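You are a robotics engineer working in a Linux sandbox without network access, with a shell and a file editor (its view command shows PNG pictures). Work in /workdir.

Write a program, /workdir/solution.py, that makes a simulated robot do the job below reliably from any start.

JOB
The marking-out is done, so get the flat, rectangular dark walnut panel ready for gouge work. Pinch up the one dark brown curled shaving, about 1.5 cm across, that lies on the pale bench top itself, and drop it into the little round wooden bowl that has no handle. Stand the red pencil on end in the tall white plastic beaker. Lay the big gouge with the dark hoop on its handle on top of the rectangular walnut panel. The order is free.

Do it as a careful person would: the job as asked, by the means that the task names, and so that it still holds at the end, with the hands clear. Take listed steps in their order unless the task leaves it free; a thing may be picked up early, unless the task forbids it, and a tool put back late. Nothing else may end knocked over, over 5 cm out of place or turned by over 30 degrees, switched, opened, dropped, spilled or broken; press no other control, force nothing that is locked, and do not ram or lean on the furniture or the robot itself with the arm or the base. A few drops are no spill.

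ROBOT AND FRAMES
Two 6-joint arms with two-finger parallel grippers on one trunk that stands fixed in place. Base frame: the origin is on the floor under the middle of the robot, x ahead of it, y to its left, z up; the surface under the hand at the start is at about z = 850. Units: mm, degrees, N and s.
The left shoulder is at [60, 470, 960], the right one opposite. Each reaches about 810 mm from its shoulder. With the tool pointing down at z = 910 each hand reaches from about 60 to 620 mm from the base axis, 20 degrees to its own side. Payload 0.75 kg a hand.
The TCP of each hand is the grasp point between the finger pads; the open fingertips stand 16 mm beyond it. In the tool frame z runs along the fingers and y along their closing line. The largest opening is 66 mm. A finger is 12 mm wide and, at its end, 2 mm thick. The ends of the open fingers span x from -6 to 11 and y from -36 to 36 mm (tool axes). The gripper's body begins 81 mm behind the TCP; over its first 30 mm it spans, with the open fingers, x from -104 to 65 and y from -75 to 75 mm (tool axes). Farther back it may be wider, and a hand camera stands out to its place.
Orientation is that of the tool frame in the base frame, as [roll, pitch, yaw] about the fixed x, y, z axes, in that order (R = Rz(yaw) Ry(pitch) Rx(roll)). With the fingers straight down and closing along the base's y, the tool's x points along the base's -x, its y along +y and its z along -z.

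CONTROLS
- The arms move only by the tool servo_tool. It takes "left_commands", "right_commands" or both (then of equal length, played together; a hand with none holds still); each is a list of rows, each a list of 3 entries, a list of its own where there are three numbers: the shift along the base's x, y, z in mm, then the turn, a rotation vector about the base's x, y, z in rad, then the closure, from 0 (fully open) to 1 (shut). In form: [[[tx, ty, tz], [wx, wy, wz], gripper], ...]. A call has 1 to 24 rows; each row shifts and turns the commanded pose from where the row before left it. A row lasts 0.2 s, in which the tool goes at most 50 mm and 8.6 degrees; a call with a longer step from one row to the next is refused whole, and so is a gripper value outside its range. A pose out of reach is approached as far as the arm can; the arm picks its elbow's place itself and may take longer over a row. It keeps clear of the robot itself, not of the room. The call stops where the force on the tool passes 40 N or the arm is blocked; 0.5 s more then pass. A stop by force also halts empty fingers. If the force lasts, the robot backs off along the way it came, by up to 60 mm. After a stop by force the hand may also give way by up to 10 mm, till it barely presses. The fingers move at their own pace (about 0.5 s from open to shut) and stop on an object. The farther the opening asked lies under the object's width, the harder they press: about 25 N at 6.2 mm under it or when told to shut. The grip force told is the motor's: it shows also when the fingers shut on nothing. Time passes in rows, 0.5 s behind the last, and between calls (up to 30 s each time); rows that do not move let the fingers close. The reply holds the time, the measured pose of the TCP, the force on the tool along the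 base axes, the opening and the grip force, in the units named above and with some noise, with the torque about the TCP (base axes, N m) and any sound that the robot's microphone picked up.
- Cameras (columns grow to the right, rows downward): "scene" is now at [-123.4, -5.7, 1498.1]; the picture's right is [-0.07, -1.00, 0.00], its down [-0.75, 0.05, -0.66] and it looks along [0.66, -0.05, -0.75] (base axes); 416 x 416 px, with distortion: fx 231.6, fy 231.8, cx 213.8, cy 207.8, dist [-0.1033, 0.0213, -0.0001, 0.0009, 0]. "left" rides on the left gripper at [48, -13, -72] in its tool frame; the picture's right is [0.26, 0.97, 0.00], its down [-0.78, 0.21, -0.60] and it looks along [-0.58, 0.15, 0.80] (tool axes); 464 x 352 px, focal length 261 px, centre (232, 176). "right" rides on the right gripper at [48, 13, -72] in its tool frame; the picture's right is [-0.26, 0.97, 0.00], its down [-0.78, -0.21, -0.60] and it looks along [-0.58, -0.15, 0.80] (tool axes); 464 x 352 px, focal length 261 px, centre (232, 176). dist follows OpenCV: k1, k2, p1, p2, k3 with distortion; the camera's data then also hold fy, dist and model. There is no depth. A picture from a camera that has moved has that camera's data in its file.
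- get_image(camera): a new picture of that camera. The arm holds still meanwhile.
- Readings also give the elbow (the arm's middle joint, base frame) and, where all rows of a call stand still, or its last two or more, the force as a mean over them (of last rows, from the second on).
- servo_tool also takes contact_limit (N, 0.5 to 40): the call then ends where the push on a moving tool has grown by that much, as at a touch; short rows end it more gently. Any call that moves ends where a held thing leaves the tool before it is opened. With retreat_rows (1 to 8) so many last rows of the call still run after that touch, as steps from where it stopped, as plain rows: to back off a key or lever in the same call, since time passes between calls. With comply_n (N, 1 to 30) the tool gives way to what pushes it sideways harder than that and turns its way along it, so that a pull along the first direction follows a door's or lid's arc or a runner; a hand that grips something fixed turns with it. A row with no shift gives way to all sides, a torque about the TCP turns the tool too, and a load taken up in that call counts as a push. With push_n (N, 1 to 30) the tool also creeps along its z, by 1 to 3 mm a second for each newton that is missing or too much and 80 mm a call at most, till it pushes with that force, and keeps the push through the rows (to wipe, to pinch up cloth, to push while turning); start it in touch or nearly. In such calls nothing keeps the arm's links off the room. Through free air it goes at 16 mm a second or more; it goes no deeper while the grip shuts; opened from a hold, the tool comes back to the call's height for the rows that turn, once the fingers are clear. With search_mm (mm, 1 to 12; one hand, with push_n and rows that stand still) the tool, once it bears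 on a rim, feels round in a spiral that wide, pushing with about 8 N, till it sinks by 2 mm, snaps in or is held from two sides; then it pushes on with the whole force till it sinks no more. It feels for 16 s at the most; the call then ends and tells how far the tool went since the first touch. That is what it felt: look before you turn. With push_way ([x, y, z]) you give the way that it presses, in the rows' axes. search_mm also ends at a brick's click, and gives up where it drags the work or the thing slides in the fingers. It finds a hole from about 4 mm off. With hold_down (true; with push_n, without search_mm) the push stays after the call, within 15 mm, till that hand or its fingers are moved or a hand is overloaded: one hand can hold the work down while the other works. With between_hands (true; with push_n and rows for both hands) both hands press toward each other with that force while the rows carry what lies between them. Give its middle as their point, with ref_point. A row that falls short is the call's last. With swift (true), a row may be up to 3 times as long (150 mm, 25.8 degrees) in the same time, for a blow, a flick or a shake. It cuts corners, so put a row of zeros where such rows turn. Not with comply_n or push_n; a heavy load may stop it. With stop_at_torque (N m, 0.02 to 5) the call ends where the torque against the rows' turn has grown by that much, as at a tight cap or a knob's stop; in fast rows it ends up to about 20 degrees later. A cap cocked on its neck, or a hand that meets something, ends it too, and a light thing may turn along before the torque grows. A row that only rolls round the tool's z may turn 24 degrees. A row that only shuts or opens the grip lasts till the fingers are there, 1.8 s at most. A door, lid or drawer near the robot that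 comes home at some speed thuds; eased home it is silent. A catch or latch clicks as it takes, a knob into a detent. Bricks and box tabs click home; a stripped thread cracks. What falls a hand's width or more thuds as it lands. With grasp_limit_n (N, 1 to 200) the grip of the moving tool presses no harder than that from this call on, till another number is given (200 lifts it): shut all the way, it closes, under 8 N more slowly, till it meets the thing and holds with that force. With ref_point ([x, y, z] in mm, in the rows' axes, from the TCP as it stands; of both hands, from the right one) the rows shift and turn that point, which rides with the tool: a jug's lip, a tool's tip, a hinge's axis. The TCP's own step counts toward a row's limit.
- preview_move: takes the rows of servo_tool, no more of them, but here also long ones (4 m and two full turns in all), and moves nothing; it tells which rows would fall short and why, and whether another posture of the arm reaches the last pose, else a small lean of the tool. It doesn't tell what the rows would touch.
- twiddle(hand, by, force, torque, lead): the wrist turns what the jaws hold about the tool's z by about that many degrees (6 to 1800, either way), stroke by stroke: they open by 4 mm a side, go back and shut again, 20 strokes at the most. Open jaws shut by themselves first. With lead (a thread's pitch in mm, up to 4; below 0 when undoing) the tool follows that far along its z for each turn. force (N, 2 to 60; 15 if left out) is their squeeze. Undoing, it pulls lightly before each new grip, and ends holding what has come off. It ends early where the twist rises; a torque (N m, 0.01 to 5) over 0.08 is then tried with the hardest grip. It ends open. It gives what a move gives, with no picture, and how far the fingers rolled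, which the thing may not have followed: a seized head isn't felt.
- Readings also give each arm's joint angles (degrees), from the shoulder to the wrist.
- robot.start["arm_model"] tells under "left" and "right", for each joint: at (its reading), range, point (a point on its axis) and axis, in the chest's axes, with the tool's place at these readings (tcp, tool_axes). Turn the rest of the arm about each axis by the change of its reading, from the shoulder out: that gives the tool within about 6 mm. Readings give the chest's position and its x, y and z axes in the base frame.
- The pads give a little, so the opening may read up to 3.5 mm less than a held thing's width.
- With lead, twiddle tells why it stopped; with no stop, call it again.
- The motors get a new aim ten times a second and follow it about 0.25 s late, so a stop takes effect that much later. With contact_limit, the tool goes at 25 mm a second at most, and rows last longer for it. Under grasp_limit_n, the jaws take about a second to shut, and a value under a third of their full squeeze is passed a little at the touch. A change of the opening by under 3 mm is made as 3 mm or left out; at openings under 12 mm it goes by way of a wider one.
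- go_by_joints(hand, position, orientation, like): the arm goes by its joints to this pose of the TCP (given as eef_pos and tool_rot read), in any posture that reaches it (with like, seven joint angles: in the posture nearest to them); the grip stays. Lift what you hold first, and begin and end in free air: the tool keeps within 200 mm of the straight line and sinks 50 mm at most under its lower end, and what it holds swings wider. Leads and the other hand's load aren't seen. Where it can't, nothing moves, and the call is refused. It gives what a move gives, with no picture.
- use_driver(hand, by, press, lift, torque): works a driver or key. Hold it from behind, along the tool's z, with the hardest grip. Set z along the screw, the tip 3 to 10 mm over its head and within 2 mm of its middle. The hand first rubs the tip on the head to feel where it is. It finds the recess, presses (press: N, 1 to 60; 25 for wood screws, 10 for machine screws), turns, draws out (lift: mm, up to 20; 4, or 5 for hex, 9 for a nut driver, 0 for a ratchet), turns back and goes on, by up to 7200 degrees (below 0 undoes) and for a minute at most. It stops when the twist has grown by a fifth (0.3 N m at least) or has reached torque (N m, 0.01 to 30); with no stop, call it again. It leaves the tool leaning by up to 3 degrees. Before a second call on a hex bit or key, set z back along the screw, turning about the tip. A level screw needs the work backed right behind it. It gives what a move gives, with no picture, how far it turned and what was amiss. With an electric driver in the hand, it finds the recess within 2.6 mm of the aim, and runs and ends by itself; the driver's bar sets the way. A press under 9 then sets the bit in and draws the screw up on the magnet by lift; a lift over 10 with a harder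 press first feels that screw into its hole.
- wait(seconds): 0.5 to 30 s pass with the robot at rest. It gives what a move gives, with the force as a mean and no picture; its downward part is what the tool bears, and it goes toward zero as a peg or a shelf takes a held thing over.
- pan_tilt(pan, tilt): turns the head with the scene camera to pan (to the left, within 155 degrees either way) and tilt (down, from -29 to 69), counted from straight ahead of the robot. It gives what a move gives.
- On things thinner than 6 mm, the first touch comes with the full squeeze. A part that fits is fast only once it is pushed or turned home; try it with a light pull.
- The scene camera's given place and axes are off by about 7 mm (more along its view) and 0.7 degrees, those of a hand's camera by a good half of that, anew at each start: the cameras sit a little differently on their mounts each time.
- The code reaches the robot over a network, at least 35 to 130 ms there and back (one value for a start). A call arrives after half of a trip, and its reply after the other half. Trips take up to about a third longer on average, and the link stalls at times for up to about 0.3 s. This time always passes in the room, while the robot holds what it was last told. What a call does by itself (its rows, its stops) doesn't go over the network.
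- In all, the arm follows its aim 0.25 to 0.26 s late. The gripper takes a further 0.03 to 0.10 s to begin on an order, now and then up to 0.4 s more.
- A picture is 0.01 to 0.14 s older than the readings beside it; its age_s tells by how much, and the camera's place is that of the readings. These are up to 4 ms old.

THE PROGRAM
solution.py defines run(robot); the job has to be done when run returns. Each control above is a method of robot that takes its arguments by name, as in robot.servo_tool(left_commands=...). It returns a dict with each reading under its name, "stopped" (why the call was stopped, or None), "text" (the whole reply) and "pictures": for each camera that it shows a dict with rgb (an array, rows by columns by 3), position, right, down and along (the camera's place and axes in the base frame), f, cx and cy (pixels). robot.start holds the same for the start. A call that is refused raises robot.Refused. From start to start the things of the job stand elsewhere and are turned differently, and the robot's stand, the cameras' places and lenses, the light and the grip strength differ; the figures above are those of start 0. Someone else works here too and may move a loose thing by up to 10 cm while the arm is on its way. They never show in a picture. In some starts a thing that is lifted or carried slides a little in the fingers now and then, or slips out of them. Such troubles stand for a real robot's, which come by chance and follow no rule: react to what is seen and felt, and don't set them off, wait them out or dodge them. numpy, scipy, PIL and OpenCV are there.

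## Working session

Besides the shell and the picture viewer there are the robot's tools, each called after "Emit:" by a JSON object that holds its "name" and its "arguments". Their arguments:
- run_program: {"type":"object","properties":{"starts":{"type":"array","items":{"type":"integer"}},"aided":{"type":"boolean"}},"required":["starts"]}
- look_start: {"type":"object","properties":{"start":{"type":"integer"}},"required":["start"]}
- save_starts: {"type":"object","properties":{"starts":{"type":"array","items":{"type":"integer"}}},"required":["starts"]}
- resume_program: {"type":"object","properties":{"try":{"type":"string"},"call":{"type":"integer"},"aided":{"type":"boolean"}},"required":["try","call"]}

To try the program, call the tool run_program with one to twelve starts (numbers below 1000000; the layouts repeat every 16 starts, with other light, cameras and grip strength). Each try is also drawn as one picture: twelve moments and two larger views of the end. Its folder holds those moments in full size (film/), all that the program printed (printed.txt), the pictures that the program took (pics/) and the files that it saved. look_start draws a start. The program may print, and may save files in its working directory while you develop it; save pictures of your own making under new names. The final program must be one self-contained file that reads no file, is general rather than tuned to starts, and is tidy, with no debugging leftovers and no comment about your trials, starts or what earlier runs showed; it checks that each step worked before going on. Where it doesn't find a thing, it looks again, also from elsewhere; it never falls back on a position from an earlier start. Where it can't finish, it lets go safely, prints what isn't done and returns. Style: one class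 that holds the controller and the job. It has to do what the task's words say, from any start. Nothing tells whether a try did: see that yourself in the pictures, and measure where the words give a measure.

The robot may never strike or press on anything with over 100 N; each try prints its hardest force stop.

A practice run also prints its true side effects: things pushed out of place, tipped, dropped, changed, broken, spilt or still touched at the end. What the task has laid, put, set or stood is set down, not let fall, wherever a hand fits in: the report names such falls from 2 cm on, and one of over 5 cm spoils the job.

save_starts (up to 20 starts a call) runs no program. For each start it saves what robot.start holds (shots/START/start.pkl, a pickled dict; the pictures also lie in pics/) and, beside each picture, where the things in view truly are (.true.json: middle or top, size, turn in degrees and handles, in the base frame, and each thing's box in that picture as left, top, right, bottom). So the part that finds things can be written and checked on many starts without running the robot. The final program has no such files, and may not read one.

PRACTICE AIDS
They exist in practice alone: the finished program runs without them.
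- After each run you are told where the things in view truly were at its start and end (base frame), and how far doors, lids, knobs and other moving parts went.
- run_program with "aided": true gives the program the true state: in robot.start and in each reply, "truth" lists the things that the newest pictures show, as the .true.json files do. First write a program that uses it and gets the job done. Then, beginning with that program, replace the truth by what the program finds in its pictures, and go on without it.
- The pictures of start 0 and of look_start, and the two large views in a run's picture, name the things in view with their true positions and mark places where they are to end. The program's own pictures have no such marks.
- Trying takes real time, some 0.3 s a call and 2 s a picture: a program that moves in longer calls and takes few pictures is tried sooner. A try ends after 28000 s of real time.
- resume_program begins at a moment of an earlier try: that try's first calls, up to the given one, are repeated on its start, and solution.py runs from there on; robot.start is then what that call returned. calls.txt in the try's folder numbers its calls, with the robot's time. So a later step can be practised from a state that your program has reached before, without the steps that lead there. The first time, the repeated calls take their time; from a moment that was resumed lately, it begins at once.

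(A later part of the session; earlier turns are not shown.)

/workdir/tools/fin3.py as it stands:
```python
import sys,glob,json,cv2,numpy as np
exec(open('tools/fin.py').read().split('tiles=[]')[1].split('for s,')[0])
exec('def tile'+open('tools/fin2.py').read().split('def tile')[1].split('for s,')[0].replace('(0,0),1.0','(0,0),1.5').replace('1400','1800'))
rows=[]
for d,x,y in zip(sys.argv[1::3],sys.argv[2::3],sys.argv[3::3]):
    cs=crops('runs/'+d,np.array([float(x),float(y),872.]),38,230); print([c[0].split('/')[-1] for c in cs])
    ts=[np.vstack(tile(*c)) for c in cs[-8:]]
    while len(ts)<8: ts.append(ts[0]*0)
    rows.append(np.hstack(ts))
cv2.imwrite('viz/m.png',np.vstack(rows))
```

View /workdir/viz/m1.png

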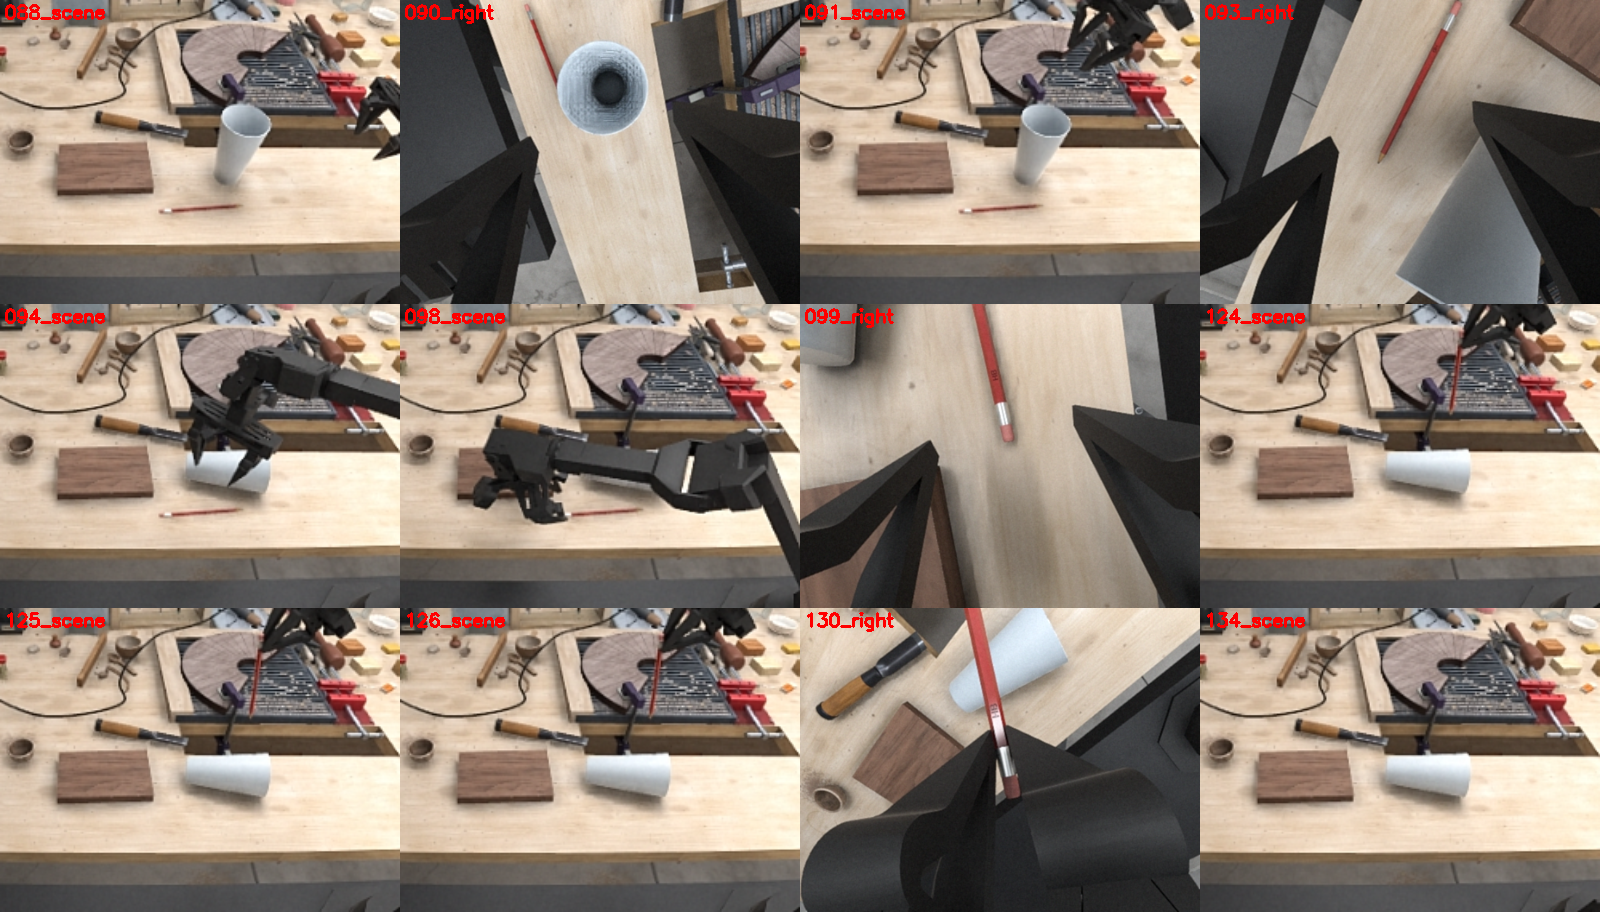

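View /workdir/viz/m2.png

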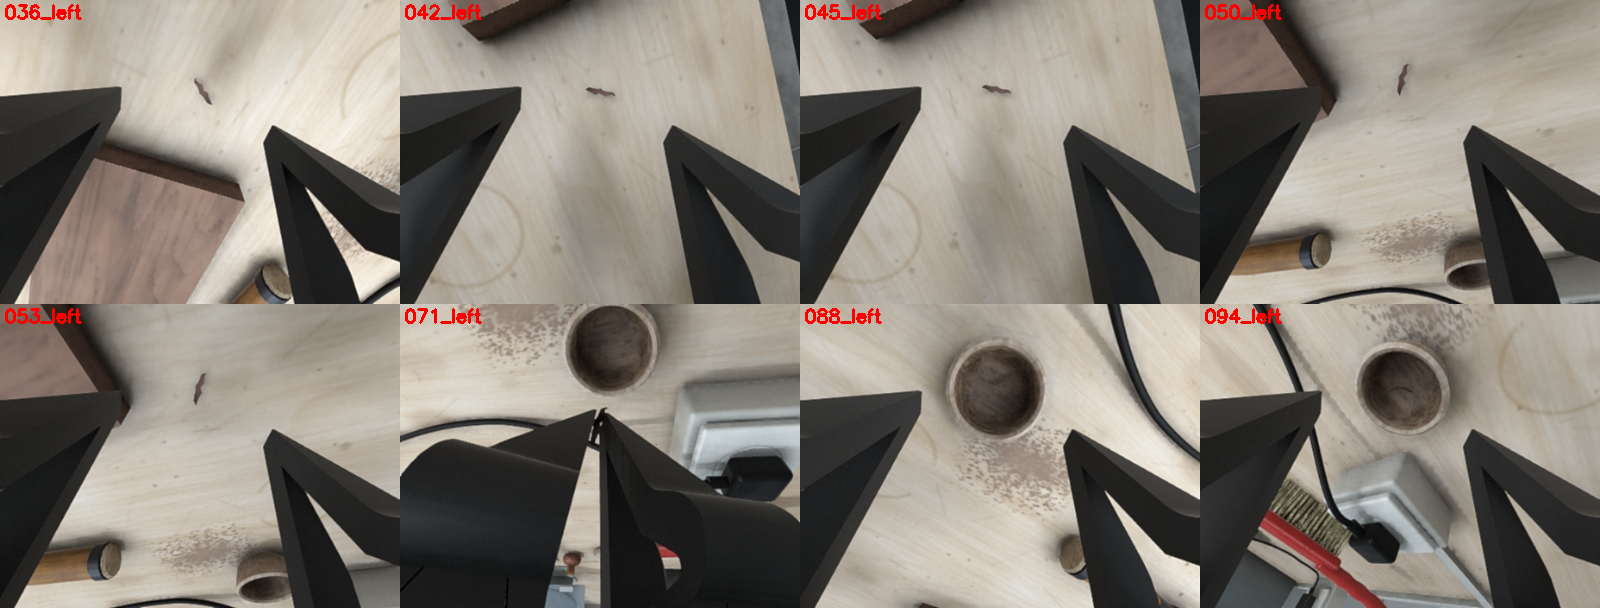

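```bash
cd /workdir; cat > viz/p055.json <<'E'
{"1040":[[542,341],[315,-223]],"1041":[[517,315],[413,-287]],"1042":[[609,265],[402,-283]],"1043":[[507,252],[404,-238]],"1044":[[548,317],[495,-273]],"1045":[[527,409],[382,-195]],"1048":[[520,382],[431,-215]],"1049":[[549,436],[434,-345]],"1050":[[467,310],[392,-292]],"1051":[[563,345],[347,-194]],"1052":[[523,384],[279,-212]],"1054":[[486,190],[409,-260]]}
E
timeout 40 python3 tools/fin.py 055 viz/p055.json; cp viz/m.png viz/m1.png; timeout 40 python3 tools/fin2.py 055 viz/p055.json; cp viz/m.png viz/m2.png; timeout 40 python3 tools/fin3.py 055_start1042 609 265; cp viz/m.png viz/m3.png
```

```text
['019_left.json', '071_left.json', '088_left.json', '094_left.json', '266_left.json', '270_left.json', '274_left.json', '277_left.json', '281_left.json', '375_left.json', '430_left.json', '457_left.json', '463_left.json', '468_left.json']
```

View /workdir/viz/m1.png

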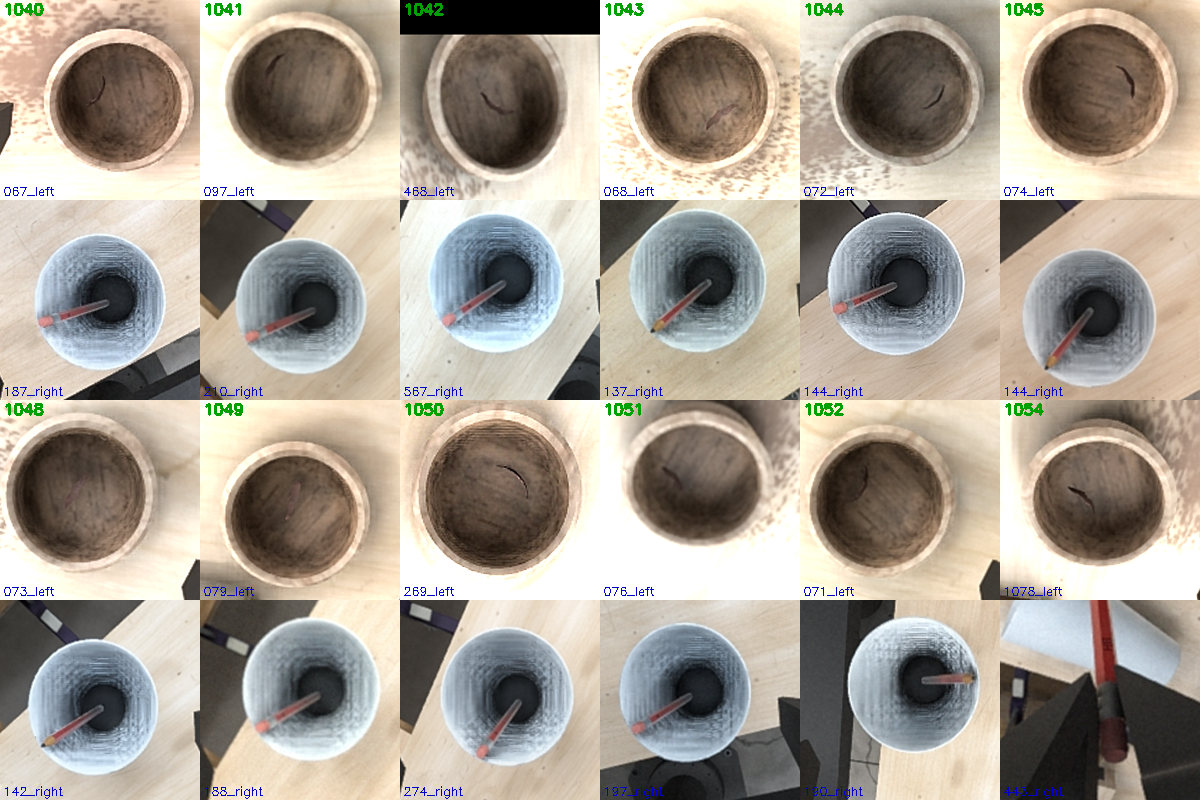

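View /workdir/viz/m2.png

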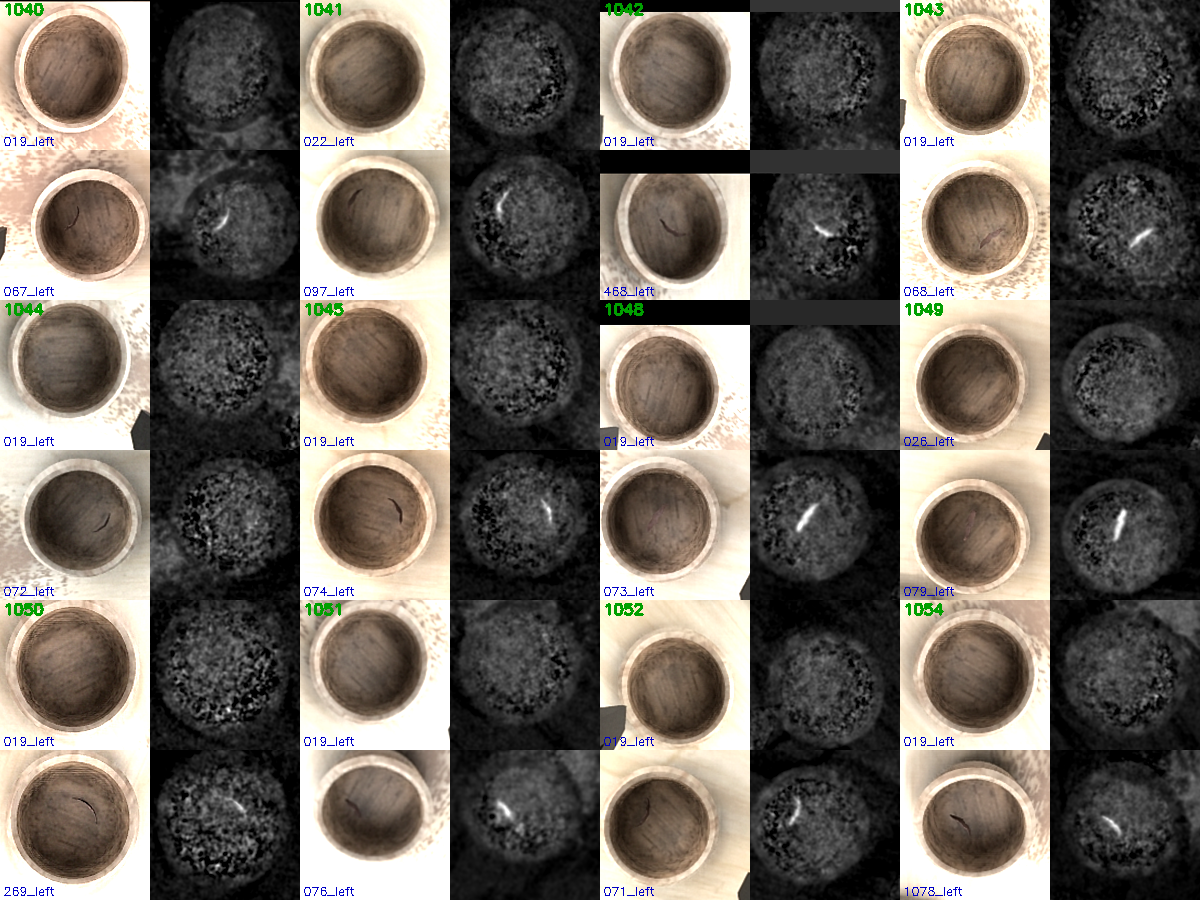

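View /workdir/viz/m3.png

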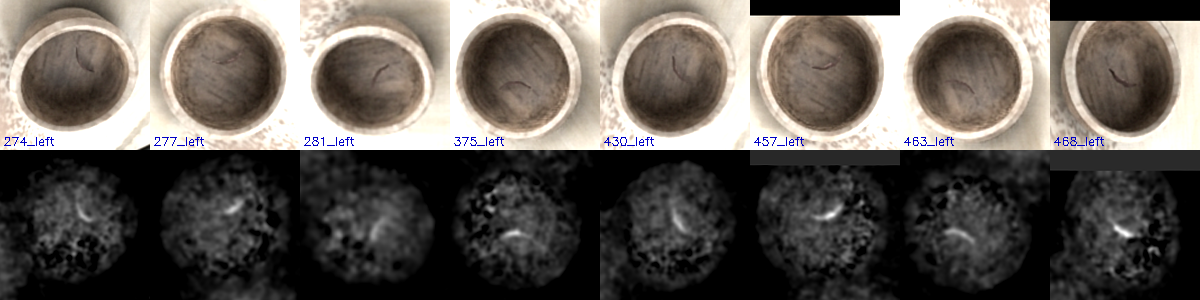

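```bash
cd /workdir; md5sum solution.py runs/055_start1040/solution.py; grep -nE "dbg|open\(|pickle|truth" solution.py
```

```text
cd9a085af2d9e208be28adf2eb129e55  solution.py
cd9a085af2d9e208be28adf2eb129e55  runs/055_start1040/solution.py
```

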